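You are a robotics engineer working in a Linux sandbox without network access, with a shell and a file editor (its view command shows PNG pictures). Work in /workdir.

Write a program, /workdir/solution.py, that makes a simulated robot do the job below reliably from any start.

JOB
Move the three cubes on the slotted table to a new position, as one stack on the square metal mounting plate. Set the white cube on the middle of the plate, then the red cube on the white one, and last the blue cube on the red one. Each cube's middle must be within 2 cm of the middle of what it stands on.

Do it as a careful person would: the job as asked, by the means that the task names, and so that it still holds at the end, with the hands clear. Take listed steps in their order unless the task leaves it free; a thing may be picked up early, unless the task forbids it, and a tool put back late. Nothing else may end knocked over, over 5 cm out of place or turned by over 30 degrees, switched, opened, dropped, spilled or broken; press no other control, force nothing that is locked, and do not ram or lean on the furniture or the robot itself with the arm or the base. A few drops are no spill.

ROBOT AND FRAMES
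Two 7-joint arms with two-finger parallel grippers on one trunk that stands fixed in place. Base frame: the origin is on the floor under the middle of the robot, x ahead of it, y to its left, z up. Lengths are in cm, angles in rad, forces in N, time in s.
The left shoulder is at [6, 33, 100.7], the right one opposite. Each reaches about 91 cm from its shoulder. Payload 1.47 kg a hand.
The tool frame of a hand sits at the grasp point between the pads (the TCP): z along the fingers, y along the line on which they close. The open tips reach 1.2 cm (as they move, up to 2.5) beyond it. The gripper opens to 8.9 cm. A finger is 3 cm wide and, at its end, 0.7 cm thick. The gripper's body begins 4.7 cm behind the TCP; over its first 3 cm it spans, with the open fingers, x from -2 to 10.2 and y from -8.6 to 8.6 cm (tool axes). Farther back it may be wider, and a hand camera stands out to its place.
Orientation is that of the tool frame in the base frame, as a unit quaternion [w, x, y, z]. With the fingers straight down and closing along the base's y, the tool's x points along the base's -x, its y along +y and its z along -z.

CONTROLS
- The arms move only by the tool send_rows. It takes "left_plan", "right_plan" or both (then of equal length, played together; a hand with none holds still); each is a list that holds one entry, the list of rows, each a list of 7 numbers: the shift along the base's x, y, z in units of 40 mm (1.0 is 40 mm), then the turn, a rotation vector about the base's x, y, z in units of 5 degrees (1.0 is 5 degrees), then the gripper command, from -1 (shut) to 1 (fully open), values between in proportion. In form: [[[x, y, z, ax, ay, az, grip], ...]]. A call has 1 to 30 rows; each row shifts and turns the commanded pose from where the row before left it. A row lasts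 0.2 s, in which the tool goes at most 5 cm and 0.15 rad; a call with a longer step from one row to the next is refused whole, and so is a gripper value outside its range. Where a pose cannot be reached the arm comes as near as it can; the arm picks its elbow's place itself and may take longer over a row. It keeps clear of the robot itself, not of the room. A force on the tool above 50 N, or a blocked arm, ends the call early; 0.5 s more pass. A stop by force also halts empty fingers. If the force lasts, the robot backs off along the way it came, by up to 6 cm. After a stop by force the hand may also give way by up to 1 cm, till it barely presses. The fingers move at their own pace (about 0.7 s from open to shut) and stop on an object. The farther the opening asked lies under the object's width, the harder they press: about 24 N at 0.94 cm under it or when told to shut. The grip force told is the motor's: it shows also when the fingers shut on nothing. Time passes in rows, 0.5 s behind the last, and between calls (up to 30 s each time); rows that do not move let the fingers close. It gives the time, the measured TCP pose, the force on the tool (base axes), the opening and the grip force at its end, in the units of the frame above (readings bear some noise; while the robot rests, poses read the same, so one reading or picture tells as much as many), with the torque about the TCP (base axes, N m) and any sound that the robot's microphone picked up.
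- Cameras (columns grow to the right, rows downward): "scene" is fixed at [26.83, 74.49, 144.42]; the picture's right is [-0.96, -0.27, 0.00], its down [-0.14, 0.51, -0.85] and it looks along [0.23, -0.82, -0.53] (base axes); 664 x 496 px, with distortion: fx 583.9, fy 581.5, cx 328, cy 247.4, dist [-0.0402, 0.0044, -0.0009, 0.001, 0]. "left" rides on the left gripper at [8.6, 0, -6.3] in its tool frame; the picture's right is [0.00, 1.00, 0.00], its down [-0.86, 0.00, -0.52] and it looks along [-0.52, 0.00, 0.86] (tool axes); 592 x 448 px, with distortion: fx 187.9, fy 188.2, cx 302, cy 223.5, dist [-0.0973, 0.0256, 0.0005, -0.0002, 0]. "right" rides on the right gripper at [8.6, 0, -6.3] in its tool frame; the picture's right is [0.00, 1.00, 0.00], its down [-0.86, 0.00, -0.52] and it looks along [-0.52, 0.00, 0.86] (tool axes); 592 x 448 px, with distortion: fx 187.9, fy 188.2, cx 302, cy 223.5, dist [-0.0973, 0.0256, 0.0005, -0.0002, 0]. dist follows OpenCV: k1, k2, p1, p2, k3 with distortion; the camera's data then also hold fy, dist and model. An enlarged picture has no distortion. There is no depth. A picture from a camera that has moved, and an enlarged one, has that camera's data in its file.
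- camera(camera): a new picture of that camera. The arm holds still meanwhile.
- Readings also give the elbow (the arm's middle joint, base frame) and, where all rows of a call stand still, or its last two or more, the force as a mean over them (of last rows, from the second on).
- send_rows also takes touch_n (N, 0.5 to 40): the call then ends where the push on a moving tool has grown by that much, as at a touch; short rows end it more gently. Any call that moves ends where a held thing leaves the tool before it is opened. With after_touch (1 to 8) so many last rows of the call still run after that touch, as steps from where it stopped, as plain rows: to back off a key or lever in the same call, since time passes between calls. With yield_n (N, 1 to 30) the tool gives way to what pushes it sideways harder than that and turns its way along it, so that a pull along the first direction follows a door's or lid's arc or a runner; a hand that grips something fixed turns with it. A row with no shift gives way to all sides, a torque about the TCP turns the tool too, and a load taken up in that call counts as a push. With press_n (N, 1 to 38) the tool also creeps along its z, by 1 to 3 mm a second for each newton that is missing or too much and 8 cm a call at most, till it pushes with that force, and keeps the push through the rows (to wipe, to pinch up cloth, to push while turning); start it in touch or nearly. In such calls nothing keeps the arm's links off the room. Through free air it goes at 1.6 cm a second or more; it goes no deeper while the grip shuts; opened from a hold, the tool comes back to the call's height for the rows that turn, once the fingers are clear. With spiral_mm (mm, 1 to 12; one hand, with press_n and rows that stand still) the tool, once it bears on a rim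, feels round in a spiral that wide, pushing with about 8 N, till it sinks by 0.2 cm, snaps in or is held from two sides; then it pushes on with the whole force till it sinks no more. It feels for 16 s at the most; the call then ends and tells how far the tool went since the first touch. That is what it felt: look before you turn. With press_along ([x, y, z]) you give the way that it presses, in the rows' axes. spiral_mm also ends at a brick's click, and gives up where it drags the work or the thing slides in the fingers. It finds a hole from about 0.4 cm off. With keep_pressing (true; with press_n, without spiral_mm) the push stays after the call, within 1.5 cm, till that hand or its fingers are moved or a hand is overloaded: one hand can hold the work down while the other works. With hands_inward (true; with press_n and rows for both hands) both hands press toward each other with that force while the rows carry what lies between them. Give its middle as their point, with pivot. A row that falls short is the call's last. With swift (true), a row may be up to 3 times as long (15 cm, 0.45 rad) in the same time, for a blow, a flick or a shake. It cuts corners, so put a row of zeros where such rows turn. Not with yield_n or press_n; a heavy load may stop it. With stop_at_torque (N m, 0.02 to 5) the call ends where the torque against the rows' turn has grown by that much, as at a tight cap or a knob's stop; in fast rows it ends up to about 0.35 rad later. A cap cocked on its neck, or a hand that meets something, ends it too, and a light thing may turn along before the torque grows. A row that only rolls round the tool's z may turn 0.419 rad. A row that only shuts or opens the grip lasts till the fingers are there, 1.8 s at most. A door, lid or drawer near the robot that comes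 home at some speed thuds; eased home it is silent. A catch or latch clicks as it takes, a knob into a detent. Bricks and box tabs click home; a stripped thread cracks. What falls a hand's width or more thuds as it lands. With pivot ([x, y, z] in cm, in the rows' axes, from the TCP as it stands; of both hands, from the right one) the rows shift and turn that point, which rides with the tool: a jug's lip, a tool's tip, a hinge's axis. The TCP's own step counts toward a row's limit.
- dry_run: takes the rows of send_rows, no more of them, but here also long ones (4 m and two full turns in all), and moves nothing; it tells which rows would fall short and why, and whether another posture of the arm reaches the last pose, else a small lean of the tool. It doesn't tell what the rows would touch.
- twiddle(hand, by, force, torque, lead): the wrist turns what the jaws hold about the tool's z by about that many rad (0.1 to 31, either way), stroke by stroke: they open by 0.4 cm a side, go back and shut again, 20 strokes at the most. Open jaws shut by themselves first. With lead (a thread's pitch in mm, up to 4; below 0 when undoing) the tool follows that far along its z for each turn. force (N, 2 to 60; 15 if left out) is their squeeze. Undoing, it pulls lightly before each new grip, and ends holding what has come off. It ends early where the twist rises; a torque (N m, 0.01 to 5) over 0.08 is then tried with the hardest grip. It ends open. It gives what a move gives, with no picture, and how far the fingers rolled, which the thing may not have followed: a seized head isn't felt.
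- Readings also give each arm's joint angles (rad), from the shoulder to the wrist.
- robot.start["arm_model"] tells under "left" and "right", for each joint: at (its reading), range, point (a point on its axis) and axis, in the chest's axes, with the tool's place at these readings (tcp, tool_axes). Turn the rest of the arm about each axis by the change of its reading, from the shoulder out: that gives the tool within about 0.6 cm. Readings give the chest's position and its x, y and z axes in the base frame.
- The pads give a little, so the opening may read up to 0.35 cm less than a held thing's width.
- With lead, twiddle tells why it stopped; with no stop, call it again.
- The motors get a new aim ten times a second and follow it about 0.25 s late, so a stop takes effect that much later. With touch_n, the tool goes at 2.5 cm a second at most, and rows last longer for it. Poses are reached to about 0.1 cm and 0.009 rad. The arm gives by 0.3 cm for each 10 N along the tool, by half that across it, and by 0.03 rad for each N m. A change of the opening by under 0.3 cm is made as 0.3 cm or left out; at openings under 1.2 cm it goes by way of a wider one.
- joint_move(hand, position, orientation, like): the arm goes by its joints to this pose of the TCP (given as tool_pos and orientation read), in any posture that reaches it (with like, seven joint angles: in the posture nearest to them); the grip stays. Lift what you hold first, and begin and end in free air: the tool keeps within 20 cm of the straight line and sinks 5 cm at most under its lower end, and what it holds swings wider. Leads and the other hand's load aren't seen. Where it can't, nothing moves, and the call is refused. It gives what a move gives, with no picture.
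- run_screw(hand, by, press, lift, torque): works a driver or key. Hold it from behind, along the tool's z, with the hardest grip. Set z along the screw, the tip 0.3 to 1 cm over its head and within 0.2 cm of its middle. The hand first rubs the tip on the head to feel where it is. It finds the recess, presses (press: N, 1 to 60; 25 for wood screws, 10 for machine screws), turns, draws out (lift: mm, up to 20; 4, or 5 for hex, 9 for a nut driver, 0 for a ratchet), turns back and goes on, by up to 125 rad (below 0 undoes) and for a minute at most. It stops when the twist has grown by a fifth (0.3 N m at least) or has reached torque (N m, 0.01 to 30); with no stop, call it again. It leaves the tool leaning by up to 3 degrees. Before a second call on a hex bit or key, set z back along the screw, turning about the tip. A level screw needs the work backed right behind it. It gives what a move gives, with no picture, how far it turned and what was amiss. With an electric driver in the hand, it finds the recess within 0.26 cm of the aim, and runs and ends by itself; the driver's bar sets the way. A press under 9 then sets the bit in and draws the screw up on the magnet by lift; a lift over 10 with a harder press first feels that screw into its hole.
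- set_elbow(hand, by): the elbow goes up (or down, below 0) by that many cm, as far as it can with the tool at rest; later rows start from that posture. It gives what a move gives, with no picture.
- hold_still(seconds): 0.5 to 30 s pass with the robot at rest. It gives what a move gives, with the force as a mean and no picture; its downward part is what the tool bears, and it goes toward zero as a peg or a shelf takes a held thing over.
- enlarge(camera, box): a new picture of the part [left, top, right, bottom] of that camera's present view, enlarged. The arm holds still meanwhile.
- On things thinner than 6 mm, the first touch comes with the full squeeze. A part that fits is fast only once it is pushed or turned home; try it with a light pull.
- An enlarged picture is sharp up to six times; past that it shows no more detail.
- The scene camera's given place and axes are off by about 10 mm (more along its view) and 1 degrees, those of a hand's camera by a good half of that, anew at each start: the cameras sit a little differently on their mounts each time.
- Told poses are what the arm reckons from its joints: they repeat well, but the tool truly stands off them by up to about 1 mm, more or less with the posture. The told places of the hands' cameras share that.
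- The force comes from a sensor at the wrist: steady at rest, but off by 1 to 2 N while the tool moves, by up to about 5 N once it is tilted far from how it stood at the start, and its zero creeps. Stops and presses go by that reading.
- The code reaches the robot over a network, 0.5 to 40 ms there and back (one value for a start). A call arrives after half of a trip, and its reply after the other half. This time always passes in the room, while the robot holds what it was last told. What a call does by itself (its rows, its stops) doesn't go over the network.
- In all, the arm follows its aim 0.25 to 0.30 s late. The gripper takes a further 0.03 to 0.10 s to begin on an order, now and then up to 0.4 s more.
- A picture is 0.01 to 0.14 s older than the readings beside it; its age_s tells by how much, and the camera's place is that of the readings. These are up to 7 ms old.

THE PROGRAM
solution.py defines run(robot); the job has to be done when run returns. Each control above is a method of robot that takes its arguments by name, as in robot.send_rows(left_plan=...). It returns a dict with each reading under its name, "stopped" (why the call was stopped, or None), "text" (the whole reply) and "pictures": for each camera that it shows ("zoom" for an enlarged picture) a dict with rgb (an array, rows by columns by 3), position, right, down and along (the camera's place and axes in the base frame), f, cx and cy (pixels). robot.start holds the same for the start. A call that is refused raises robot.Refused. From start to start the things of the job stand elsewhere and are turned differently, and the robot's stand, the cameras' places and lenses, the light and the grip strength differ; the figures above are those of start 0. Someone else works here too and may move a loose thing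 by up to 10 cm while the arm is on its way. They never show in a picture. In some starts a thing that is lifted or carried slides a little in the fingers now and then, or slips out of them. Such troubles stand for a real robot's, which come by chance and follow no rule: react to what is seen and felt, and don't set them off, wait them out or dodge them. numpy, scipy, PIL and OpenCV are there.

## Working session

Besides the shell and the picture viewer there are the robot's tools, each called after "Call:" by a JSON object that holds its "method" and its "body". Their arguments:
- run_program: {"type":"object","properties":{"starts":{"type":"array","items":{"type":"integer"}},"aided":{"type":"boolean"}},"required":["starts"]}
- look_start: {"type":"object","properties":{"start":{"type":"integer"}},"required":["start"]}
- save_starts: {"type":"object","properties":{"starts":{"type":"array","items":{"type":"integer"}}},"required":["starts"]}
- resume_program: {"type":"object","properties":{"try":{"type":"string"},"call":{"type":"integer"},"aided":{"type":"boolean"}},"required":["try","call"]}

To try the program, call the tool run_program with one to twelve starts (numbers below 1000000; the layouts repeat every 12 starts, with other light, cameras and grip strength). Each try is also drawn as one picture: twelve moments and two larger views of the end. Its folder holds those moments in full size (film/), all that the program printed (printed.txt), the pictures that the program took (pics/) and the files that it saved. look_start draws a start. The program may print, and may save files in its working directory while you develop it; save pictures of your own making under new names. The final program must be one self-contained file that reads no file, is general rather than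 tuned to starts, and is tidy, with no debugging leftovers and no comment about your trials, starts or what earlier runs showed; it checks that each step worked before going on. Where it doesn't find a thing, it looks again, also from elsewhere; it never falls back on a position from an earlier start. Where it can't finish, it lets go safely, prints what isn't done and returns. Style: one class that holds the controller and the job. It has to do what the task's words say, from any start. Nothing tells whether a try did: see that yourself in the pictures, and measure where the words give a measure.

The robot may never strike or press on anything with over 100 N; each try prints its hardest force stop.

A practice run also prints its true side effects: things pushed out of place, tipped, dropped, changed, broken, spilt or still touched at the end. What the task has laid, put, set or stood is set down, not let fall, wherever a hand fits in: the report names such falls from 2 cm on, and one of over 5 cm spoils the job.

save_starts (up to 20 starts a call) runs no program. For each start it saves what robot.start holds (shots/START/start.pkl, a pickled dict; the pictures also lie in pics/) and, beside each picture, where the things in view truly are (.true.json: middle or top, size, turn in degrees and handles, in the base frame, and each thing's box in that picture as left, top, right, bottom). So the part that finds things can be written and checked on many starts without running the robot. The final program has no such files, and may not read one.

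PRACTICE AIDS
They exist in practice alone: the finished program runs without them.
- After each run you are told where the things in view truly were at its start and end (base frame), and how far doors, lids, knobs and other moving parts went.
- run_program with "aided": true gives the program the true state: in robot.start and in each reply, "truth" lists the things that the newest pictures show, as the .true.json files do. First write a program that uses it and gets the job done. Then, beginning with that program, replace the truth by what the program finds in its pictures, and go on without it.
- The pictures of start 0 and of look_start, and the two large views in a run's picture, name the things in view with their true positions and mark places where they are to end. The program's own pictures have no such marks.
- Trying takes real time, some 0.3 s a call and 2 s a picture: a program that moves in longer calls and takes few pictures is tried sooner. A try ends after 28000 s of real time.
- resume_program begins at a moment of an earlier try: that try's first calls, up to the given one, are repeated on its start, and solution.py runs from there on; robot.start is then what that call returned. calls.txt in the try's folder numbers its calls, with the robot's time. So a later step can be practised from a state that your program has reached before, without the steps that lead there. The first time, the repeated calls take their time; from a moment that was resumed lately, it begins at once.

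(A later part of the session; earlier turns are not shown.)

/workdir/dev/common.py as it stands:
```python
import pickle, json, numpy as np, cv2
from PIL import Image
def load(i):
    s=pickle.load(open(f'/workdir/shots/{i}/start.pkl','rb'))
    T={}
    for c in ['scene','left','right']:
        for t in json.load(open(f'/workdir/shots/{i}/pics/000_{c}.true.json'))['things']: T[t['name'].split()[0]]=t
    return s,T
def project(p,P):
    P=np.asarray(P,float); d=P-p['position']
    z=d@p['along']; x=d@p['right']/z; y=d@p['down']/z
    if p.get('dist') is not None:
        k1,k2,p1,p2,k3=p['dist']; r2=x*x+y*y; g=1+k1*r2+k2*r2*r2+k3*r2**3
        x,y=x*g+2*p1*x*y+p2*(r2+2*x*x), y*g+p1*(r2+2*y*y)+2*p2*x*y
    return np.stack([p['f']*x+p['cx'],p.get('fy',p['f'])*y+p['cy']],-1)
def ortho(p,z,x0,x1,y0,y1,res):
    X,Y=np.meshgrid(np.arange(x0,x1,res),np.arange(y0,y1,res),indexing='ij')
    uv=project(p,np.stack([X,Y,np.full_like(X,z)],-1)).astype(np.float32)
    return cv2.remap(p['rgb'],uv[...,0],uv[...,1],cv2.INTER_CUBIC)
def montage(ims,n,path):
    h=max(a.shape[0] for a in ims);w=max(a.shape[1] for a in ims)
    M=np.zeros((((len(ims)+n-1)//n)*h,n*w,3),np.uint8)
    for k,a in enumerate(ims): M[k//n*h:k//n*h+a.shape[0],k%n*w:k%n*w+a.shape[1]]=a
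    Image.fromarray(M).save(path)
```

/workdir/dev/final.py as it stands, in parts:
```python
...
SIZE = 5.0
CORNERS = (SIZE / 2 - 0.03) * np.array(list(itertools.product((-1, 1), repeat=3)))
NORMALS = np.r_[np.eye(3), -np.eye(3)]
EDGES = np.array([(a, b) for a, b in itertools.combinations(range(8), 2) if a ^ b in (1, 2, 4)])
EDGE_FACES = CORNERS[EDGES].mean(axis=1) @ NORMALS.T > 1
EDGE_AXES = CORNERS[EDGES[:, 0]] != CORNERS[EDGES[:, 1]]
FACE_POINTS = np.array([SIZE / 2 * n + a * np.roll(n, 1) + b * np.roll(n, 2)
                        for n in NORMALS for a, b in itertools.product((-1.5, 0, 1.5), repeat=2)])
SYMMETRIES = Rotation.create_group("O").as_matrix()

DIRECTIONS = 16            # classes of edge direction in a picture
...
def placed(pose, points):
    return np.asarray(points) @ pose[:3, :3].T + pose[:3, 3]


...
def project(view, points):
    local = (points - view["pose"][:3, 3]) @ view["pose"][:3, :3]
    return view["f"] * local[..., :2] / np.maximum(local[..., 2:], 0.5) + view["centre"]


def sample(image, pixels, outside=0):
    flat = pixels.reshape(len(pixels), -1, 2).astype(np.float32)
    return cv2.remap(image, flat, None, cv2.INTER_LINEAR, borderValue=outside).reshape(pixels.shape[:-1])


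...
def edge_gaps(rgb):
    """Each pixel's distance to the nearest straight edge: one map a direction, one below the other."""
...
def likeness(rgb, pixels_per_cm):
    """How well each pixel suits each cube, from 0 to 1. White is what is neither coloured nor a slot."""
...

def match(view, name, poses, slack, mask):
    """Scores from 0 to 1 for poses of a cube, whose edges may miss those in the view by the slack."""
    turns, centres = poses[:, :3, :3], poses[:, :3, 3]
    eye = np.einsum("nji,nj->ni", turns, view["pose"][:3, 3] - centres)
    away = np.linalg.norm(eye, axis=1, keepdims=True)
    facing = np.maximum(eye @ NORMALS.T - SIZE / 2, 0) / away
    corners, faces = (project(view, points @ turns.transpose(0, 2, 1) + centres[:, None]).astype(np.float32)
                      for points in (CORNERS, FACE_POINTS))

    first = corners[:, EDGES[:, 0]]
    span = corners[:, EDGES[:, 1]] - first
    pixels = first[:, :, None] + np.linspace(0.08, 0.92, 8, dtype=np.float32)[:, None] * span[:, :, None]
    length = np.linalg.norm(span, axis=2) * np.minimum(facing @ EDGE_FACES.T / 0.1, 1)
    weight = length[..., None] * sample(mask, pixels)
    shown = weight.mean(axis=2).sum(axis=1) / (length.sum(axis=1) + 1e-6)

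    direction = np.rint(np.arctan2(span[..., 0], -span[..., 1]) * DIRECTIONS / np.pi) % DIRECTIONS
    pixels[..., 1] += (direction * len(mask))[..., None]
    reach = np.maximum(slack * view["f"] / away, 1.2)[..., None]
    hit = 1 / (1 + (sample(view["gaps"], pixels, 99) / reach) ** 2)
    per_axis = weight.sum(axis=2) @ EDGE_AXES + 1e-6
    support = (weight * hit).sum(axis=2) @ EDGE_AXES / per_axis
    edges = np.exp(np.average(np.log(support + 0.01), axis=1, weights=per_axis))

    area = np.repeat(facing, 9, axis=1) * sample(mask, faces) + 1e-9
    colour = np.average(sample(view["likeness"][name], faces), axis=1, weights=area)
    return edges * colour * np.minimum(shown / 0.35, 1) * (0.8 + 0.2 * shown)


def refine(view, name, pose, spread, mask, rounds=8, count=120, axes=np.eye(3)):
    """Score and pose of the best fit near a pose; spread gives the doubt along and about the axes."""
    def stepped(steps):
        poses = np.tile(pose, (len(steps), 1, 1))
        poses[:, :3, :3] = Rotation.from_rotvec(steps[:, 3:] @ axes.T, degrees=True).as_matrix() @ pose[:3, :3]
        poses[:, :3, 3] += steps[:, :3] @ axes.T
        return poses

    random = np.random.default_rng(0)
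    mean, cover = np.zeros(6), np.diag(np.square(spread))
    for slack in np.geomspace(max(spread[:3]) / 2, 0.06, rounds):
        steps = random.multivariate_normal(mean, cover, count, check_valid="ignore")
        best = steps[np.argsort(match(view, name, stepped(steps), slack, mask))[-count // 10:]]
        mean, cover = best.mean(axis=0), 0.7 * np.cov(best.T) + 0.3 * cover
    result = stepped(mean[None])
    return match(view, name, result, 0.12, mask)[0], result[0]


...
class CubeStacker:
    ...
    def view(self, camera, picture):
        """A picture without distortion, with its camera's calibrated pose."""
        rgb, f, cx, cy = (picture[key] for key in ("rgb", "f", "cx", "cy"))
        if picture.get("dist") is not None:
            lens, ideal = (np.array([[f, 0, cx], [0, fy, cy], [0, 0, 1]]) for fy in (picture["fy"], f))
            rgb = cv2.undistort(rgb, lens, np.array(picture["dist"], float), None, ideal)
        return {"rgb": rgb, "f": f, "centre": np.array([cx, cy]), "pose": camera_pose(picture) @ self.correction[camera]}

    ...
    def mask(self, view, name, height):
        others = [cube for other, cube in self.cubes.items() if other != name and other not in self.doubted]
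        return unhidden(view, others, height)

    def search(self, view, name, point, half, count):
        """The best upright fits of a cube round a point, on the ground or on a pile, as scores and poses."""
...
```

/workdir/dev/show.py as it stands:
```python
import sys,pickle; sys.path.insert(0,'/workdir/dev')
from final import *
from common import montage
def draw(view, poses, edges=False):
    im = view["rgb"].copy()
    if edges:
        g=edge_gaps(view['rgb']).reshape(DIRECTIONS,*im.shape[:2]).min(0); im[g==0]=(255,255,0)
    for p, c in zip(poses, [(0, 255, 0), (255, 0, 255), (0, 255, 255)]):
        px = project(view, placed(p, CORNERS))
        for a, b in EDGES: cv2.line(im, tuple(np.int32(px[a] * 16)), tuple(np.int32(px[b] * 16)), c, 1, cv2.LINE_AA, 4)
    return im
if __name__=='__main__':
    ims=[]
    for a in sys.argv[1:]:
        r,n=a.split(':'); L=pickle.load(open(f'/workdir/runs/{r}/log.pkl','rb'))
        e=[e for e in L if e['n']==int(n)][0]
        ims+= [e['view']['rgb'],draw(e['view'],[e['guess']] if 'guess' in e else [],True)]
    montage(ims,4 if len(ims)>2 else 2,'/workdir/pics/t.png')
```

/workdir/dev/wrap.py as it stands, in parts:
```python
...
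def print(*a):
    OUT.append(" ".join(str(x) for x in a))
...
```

View /workdir/pics/t.png

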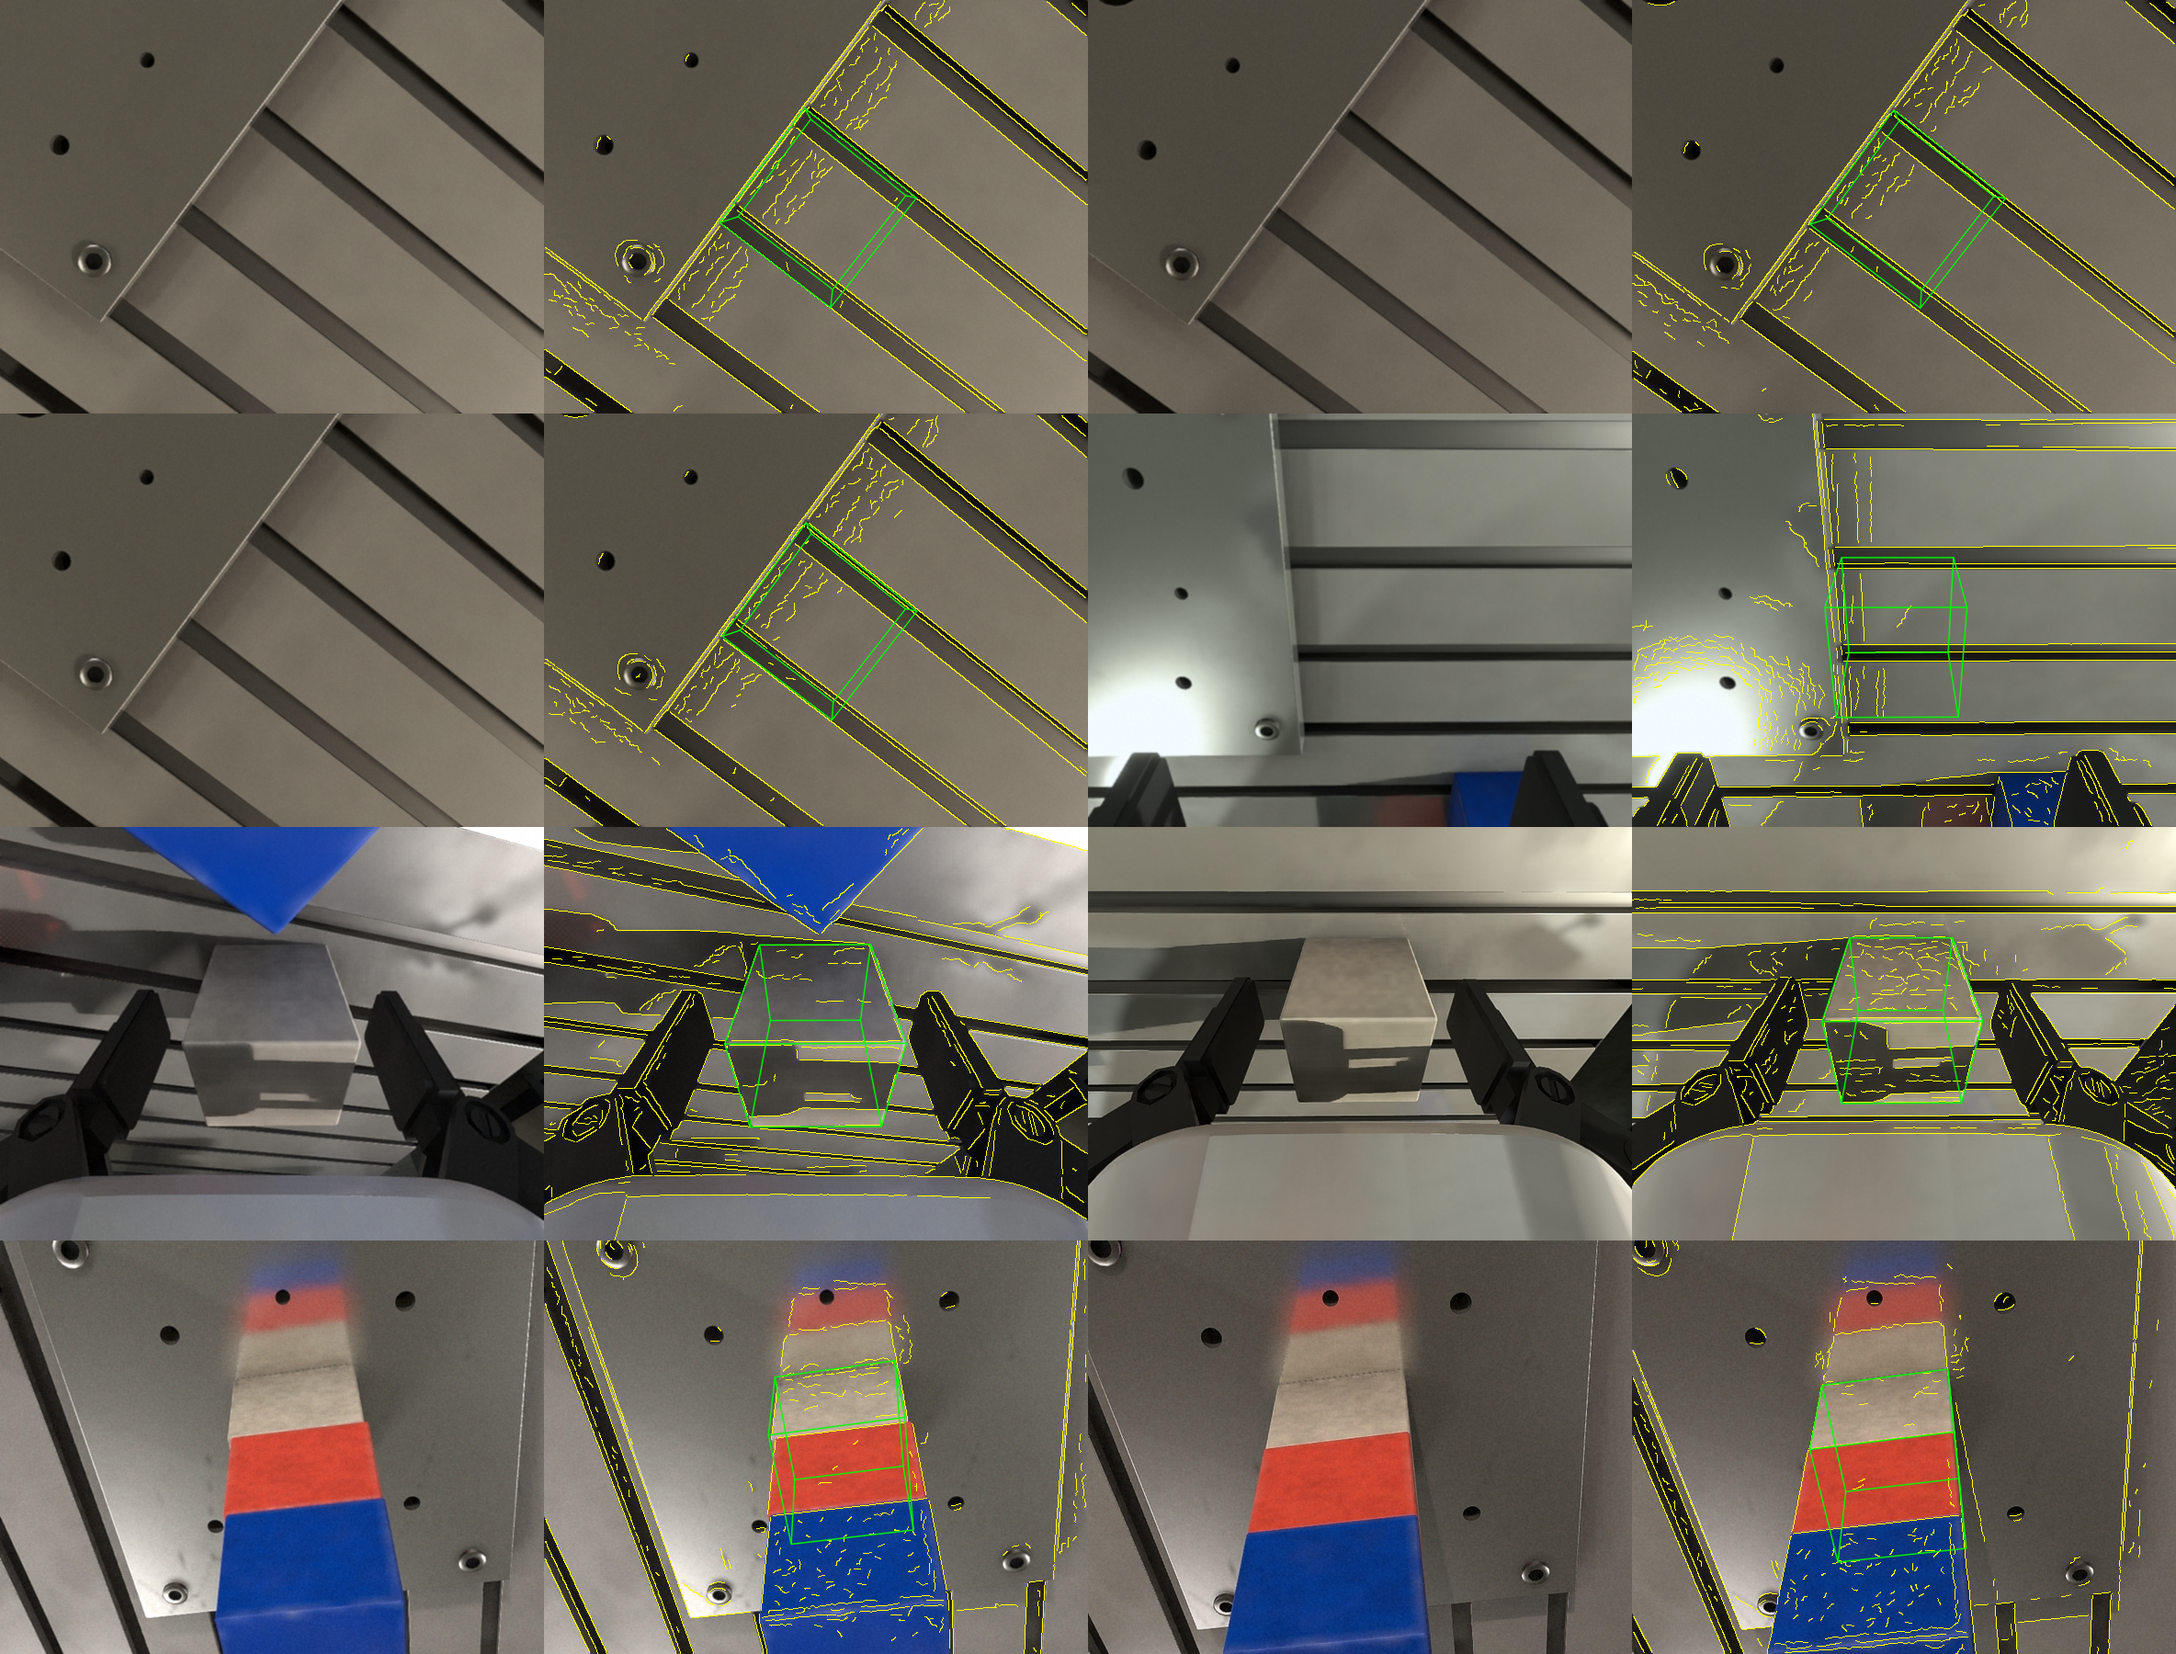

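```bash
cd /workdir/dev; python - <<'E'
s=open('final.py').read()
a=s.index('def match('); b=s.index('def refine(')
s=s[:a]+'''def match(view, name, poses, slack, mask):
    """Scores from 0 to 1 for poses of a cube, whose edges may miss those in the view by the slack.

    A good fit has its colour on its faces, and edges along all three axes that end at its corners.
    """
    turns, centres = poses[:, :3, :3], poses[:, :3, 3]
    eye = np.einsum("nji,nj->ni", turns, view["pose"][:3, 3] - centres)
    away = np.linalg.norm(eye, axis=1, keepdims=True)
    facing = np.maximum(eye @ NORMALS.T - SIZE / 2, 0) / away
    corners, faces = (project(view, points @ turns.transpose(0, 2, 1) + centres[:, None]).astype(np.float32)
                      for points in (CORNERS, FACE_POINTS))

    first = corners[:, EDGES[:, 0]]
    span = corners[:, EDGES[:, 1]] - first
    pixels = first[:, :, None] + ALONG[:, None] * span[:, :, None]
    length = np.linalg.norm(span, axis=2) * np.minimum(facing @ EDGE_FACES.T / 0.1, 1)
    weight = length[..., None] * sample(mask, pixels)
    direction = np.rint(np.arctan2(span[..., 0], -span[..., 1]) * DIRECTIONS / np.pi) % DIRECTIONS
    pixels[..., 1] += (direction * len(mask))[..., None]
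    reach = np.maximum(slack * view["f"] / away, 1.2)[..., None]
    hits = weight / (1 + (sample(view["gaps"], pixels, 99) / reach) ** 2)

    inside = (ALONG > 0) & (ALONG < 1)
    seen, found = (values[..., inside].mean(axis=2) @ EDGE_AXES + 1e-6 for values in (weight, hits))
    edges = np.exp(np.average(np.log(found / seen + 0.01), axis=1, weights=seen))
    shown = seen.sum(axis=1) / (length.sum(axis=1) + 1e-3)
    level = ~EDGE_AXES[:, 2]
    running_on = hits[..., ~inside].mean(axis=2) @ level / (length @ level + 1e-3)

    area = np.repeat(facing, 9, axis=1) * sample(mask, faces) + 1e-9
    colour = np.average(sample(view["likeness"][name], faces), axis=1, weights=area)
    return edges * colour * (1 - KR * running_on) * np.minimum(shown / 0.35, 1) * (0.8 + 0.2 * shown)


'''+s[b:]
s=s.replace('''SYMMETRIES =''','''ALONG = np.float32([-0.3, -0.2, *np.linspace(0.08, 0.92, 8), 1.2, 1.3])  # samples on an edge and past its ends
import os; KR=float(os.environ.get("KR",0.6))
SYMMETRIES =''')
open('final.py','w').write(s)
E
cat > t_meas.py <<'E'
import sys,glob,pickle,collections
from final import *
from multiprocessing import Pool
cv2.setNumThreads(1)
def one(f):
    out=[]
    for e in pickle.load(open(f,'rb')):
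        if e['view'] is None or e['kind']!='measure': continue
        if len(sys.argv)>2 and e['name']!=sys.argv[2]: continue
        j=object.__new__(CubeStacker); j.plate=e['plate']; j.cubes=dict(e['cubes']); j.doubted=set(e['doubted'])
        v=dict(e['view']); g=e['guess']; name=e['name']
        d=placed(np.linalg.inv(v['pose']),g[:3,3])[2]
        v.update(gaps=edge_gaps(v['rgb']),likeness=likeness(v['rgb'],v['f']/d))
        fits=j.search(v,name,g[:3,3],4,4); fits.append(refine(v,name,g,[.3,.3,.2,0,0,3],j.mask(v,name,g[2,3])))
        T=np.array(e['truth'][name]['centre']); true=np.linalg.norm(g[:3,3]-T)<2
        tag=f.split('/')[-2]+':'+str(e['n']); who=e['who']+('' if e['who']!='survey/scan' else ' stack' if T[2]>88.5 else ' table')
        sc,p=max(fits,key=lambda x:x[0])
        if true:
            out.append(((who,name,True),round(float(sc),2),tag))
            if np.linalg.norm(p[:3,3]-T)>.8: out.append((('wrong',name,False),round(float(sc),2),tag))
            o=[s for s,q in fits if np.linalg.norm(q[:3,3]-T)>1.2]
            if o: out.append((('near',name,False),round(float(max(o)),2),tag))
        else:
            out.append((('false',name,False),round(float(sc),2),tag))
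            t=refine(v,name,p,[.8,.8,.6,12,12,8],j.mask(v,name,p[2,3]),rounds=20,count=400)
            out.append((('tilt',name,False),round(float(t[0]),2),tag))
    return out
if __name__=='__main__':
    S=collections.defaultdict(list)
    for o in Pool(2).map(one,sorted(glob.glob(f'/workdir/runs/{sys.argv[1]}_*/log.pkl')),1):
        for k,s,t in o: S[k].append((s,t))
    for k in sorted(S):
        v=sorted(S[k],reverse=not k[2]); print(k,len(v),'med',v[len(v)//2][0],v[:4])
E
export OMP_NUM_THREADS=1 OPENBLAS_NUM_THREADS=1; time python t_meas.py '00[67]'
```

```text
('check_place', 'red', True) 13 med 0.97 [(0.94, '007_start22:86'), (0.95, '006_start505:83'), (0.95, '007_start36:120'), (0.96, '007_start16:83')]
('check_place', 'white', True) 13 med 0.99 [(0.88, '007_start15:63'), (0.91, '007_start13:97'), (0.94, '007_start17:69'), (0.97, '007_start20:63')]
('check_place/scan', 'blue', True) 1 med 0.8 [(0.8, '007_start26:48')]
('check_place/scan', 'red', True) 5 med 0.84 [(0.06, '007_start13:44'), (0.83, '007_start18:56'), (0.84, '007_start21:43'), (0.94, '007_start36:57')]
('false', 'white', False) 111 med 0.43 [(0.65, '007_start20:100'), (0.61, '007_start23:52'), (0.61, '007_start23:228'), (0.61, '007_start23:208')]
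('near', 'blue', False) 64 med 0.38 [(0.58, '007_start22:94'), (0.57, '007_start20:24'), (0.54, '007_start21:93'), (0.53, '007_start36:128')]
('near', 'red', False) 71 med 0.42 [(0.75, '007_start23:189'), (0.73, '007_start23:229'), (0.73, '007_start23:209'), (0.72, '007_start23:53')]
('near', 'white', False) 94 med 0.46 [(0.87, '007_start36:99'), (0.86, '007_start18:97'), (0.85, '006_start505:62'), (0.79, '007_start19:59')]
('pick_up', 'blue', True) 15 med 0.87 [(0.76, '007_start21:79'), (0.84, '007_start15:78'), (0.86, '006_start505:77'), (0.86, '007_start13:111')]
('pick_up', 'red', True) 13 med 0.86 [(0.74, '006_start0:92'), (0.74, '007_start16:56'), (0.81, '007_start36:93'), (0.83, '006_start505:56')]
('pick_up', 'white', True) 18 med 0.79 [(0.64, '007_start21:36'), (0.67, '007_start22:41'), (0.7, '007_start13:72'), (0.7, '007_start15:37')]
('pick_up/scan', 'blue', True) 35 med 0.86 [(0.4, '007_start23:115'), (0.72, '007_start23:47'), (0.74, '007_start23:136'), (0.74, '007_start23:165')]
('pick_up/scan', 'red', True) 25 med 0.9 [(0.65, '007_start16:31'), (0.7, '007_start13:69'), (0.81, '007_start21:31'), (0.85, '007_start23:199')]
('pick_up/scan', 'white', True) 18 med 0.94 [(0.84, '007_start15:33'), (0.85, '007_start21:33'), (0.85, '007_start36:47'), (0.88, '006_start0:47')]
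('put_down', 'blue', True) 15 med 0.88 [(0.8, '007_start17:118'), (0.82, '007_start36:128'), (0.84, '006_start505:91'), (0.86, '007_start22:94')]
('put_down', 'red', True) 13 med 0.89 [(0.78, '007_start18:105'), (0.79, '007_start19:67'), (0.81, '007_start21:72'), (0.83, '007_start13:105')]
('put_down', 'white', True) 18 med 0.9 [(0.81, '007_start13:85'), (0.81, '007_start26:78'), (0.84, '007_start36:87'), (0.85, '007_start15:50')]
('survey/scan stack', 'blue', True) 13 med 0.83 [(0.71, '007_start26:122'), (0.73, '007_start20:96'), (0.76, '007_start21:96'), (0.77, '006_start505:94')]
('survey/scan stack', 'red', True) 13 med 0.8 [(0.72, '006_start505:95'), (0.76, '007_start15:96'), (0.78, '007_start16:95'), (0.79, '007_start17:122')]
('survey/scan stack', 'white', True) 14 med 0.73 [(0.64, '006_start0:133'), (0.64, '007_start20:98'), (0.67, '007_start22:99'), (0.68, '007_start19:94')]
('survey/scan table', 'blue', True) 24 med 0.87 [(0.78, '007_start18:24'), (0.78, '007_start23:121'), (0.79, '007_start23:24'), (0.82, '007_start20:24')]
('survey/scan table', 'red', True) 26 med 0.91 [(0.48, '007_start13:25'), (0.58, '006_start505:25'), (0.7, '007_start23:120'), (0.83, '007_start21:25')]
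('survey/scan table', 'white', True) 14 med 0.92 [(0.81, '007_start22:24'), (0.85, '007_start26:24'), (0.87, '007_start15:24'), (0.88, '007_start20:25')]
('tilt', 'white', False) 111 med 0.56 [(0.84, '007_start20:100'), (0.8, '007_start23:78'), (0.8, '007_start23:125'), (0.79, '007_start23:36')]
('wrong', 'blue', False) 1 med 0.4 [(0.4, '007_start23:115')]
real	1m15.377s
user	1m57.319s
sys	0m6.383s
```

```bash
cd /workdir; python dev/show.py 007_start20:100 007_start23:52 007_start23:189 007_start36:99 007_start22:24 007_start15:33; sed -n '/#96 /,$p' runs/007_start20/out.txt | cut -c1-200; grep -E "#(189|78|125) " runs/007_start23/out.txt | cut -c1-200
```

```text
   #96 measure survey/scan left blue ok off 0.3 [0.82, 0.28, 0.34, 0.72, 0.82] [] err [-0.05  0.26 -0.19] yaw -0.1 tilt 0.2/0
   #97 measure survey/scan left red ok off 0.1 [0.32, 0.81, 0.83] [] err [0.   0.05 0.05] yaw 0.1 tilt 0.0/0
   #98 measure survey/scan left white NO off 0.1 [0.48, 0.65] [0.73] 
   #100 measure survey/scan left white NO off 13.1 [0.52, 0.64, 0.6, 0.43, 0.65] [0.71] 
   #101 measure survey/scan left white NO off 17.2 [0.49, 0.45, 0.62, 0.3, 0.58] [0.64] 
   #102 measure survey/scan left white NO off 14.2 [0.41, 0.55, 0.41, 0.43, 0.48] [0.67] 
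 #104 t=136.1 aim left [61.5  24.9  93.85] (26, 90.0, -10) True [62.33, 30.33, 110.59] twist 84
   #105 measure survey/scan left white ok off 0.1 [0.4, 0.31, 0.14, 0.79] [] err [-0.1   0.06  0.14] yaw -0.7 tilt 0.0/0
The stack stands. Off the middle of what they stand on: white 0.1 cm, red 0.1 cm, blue 0.2 cm
time 139.9 cpu 19 calls 106
   #78 measure pick_up/scan left white NO off 48.8 [0.44, 0.32, 0.56, 0.29, 0.5] [0.57] 
   #125 measure pick_up/scan left white ok off 40.2 [0.42, 0.18, 0.4, 0.46, 0.43] [0.79] err [-19.4   31.05  10.05] yaw -2.7 tilt 40.1/0
   #189 measure survey/scan right red ok off 0.2 [0.92, 0.79, 0.26, 0.91, 0.91] [] err [-0.06 -0.05 -0.17] yaw 0.1 tilt 0.0/0
```

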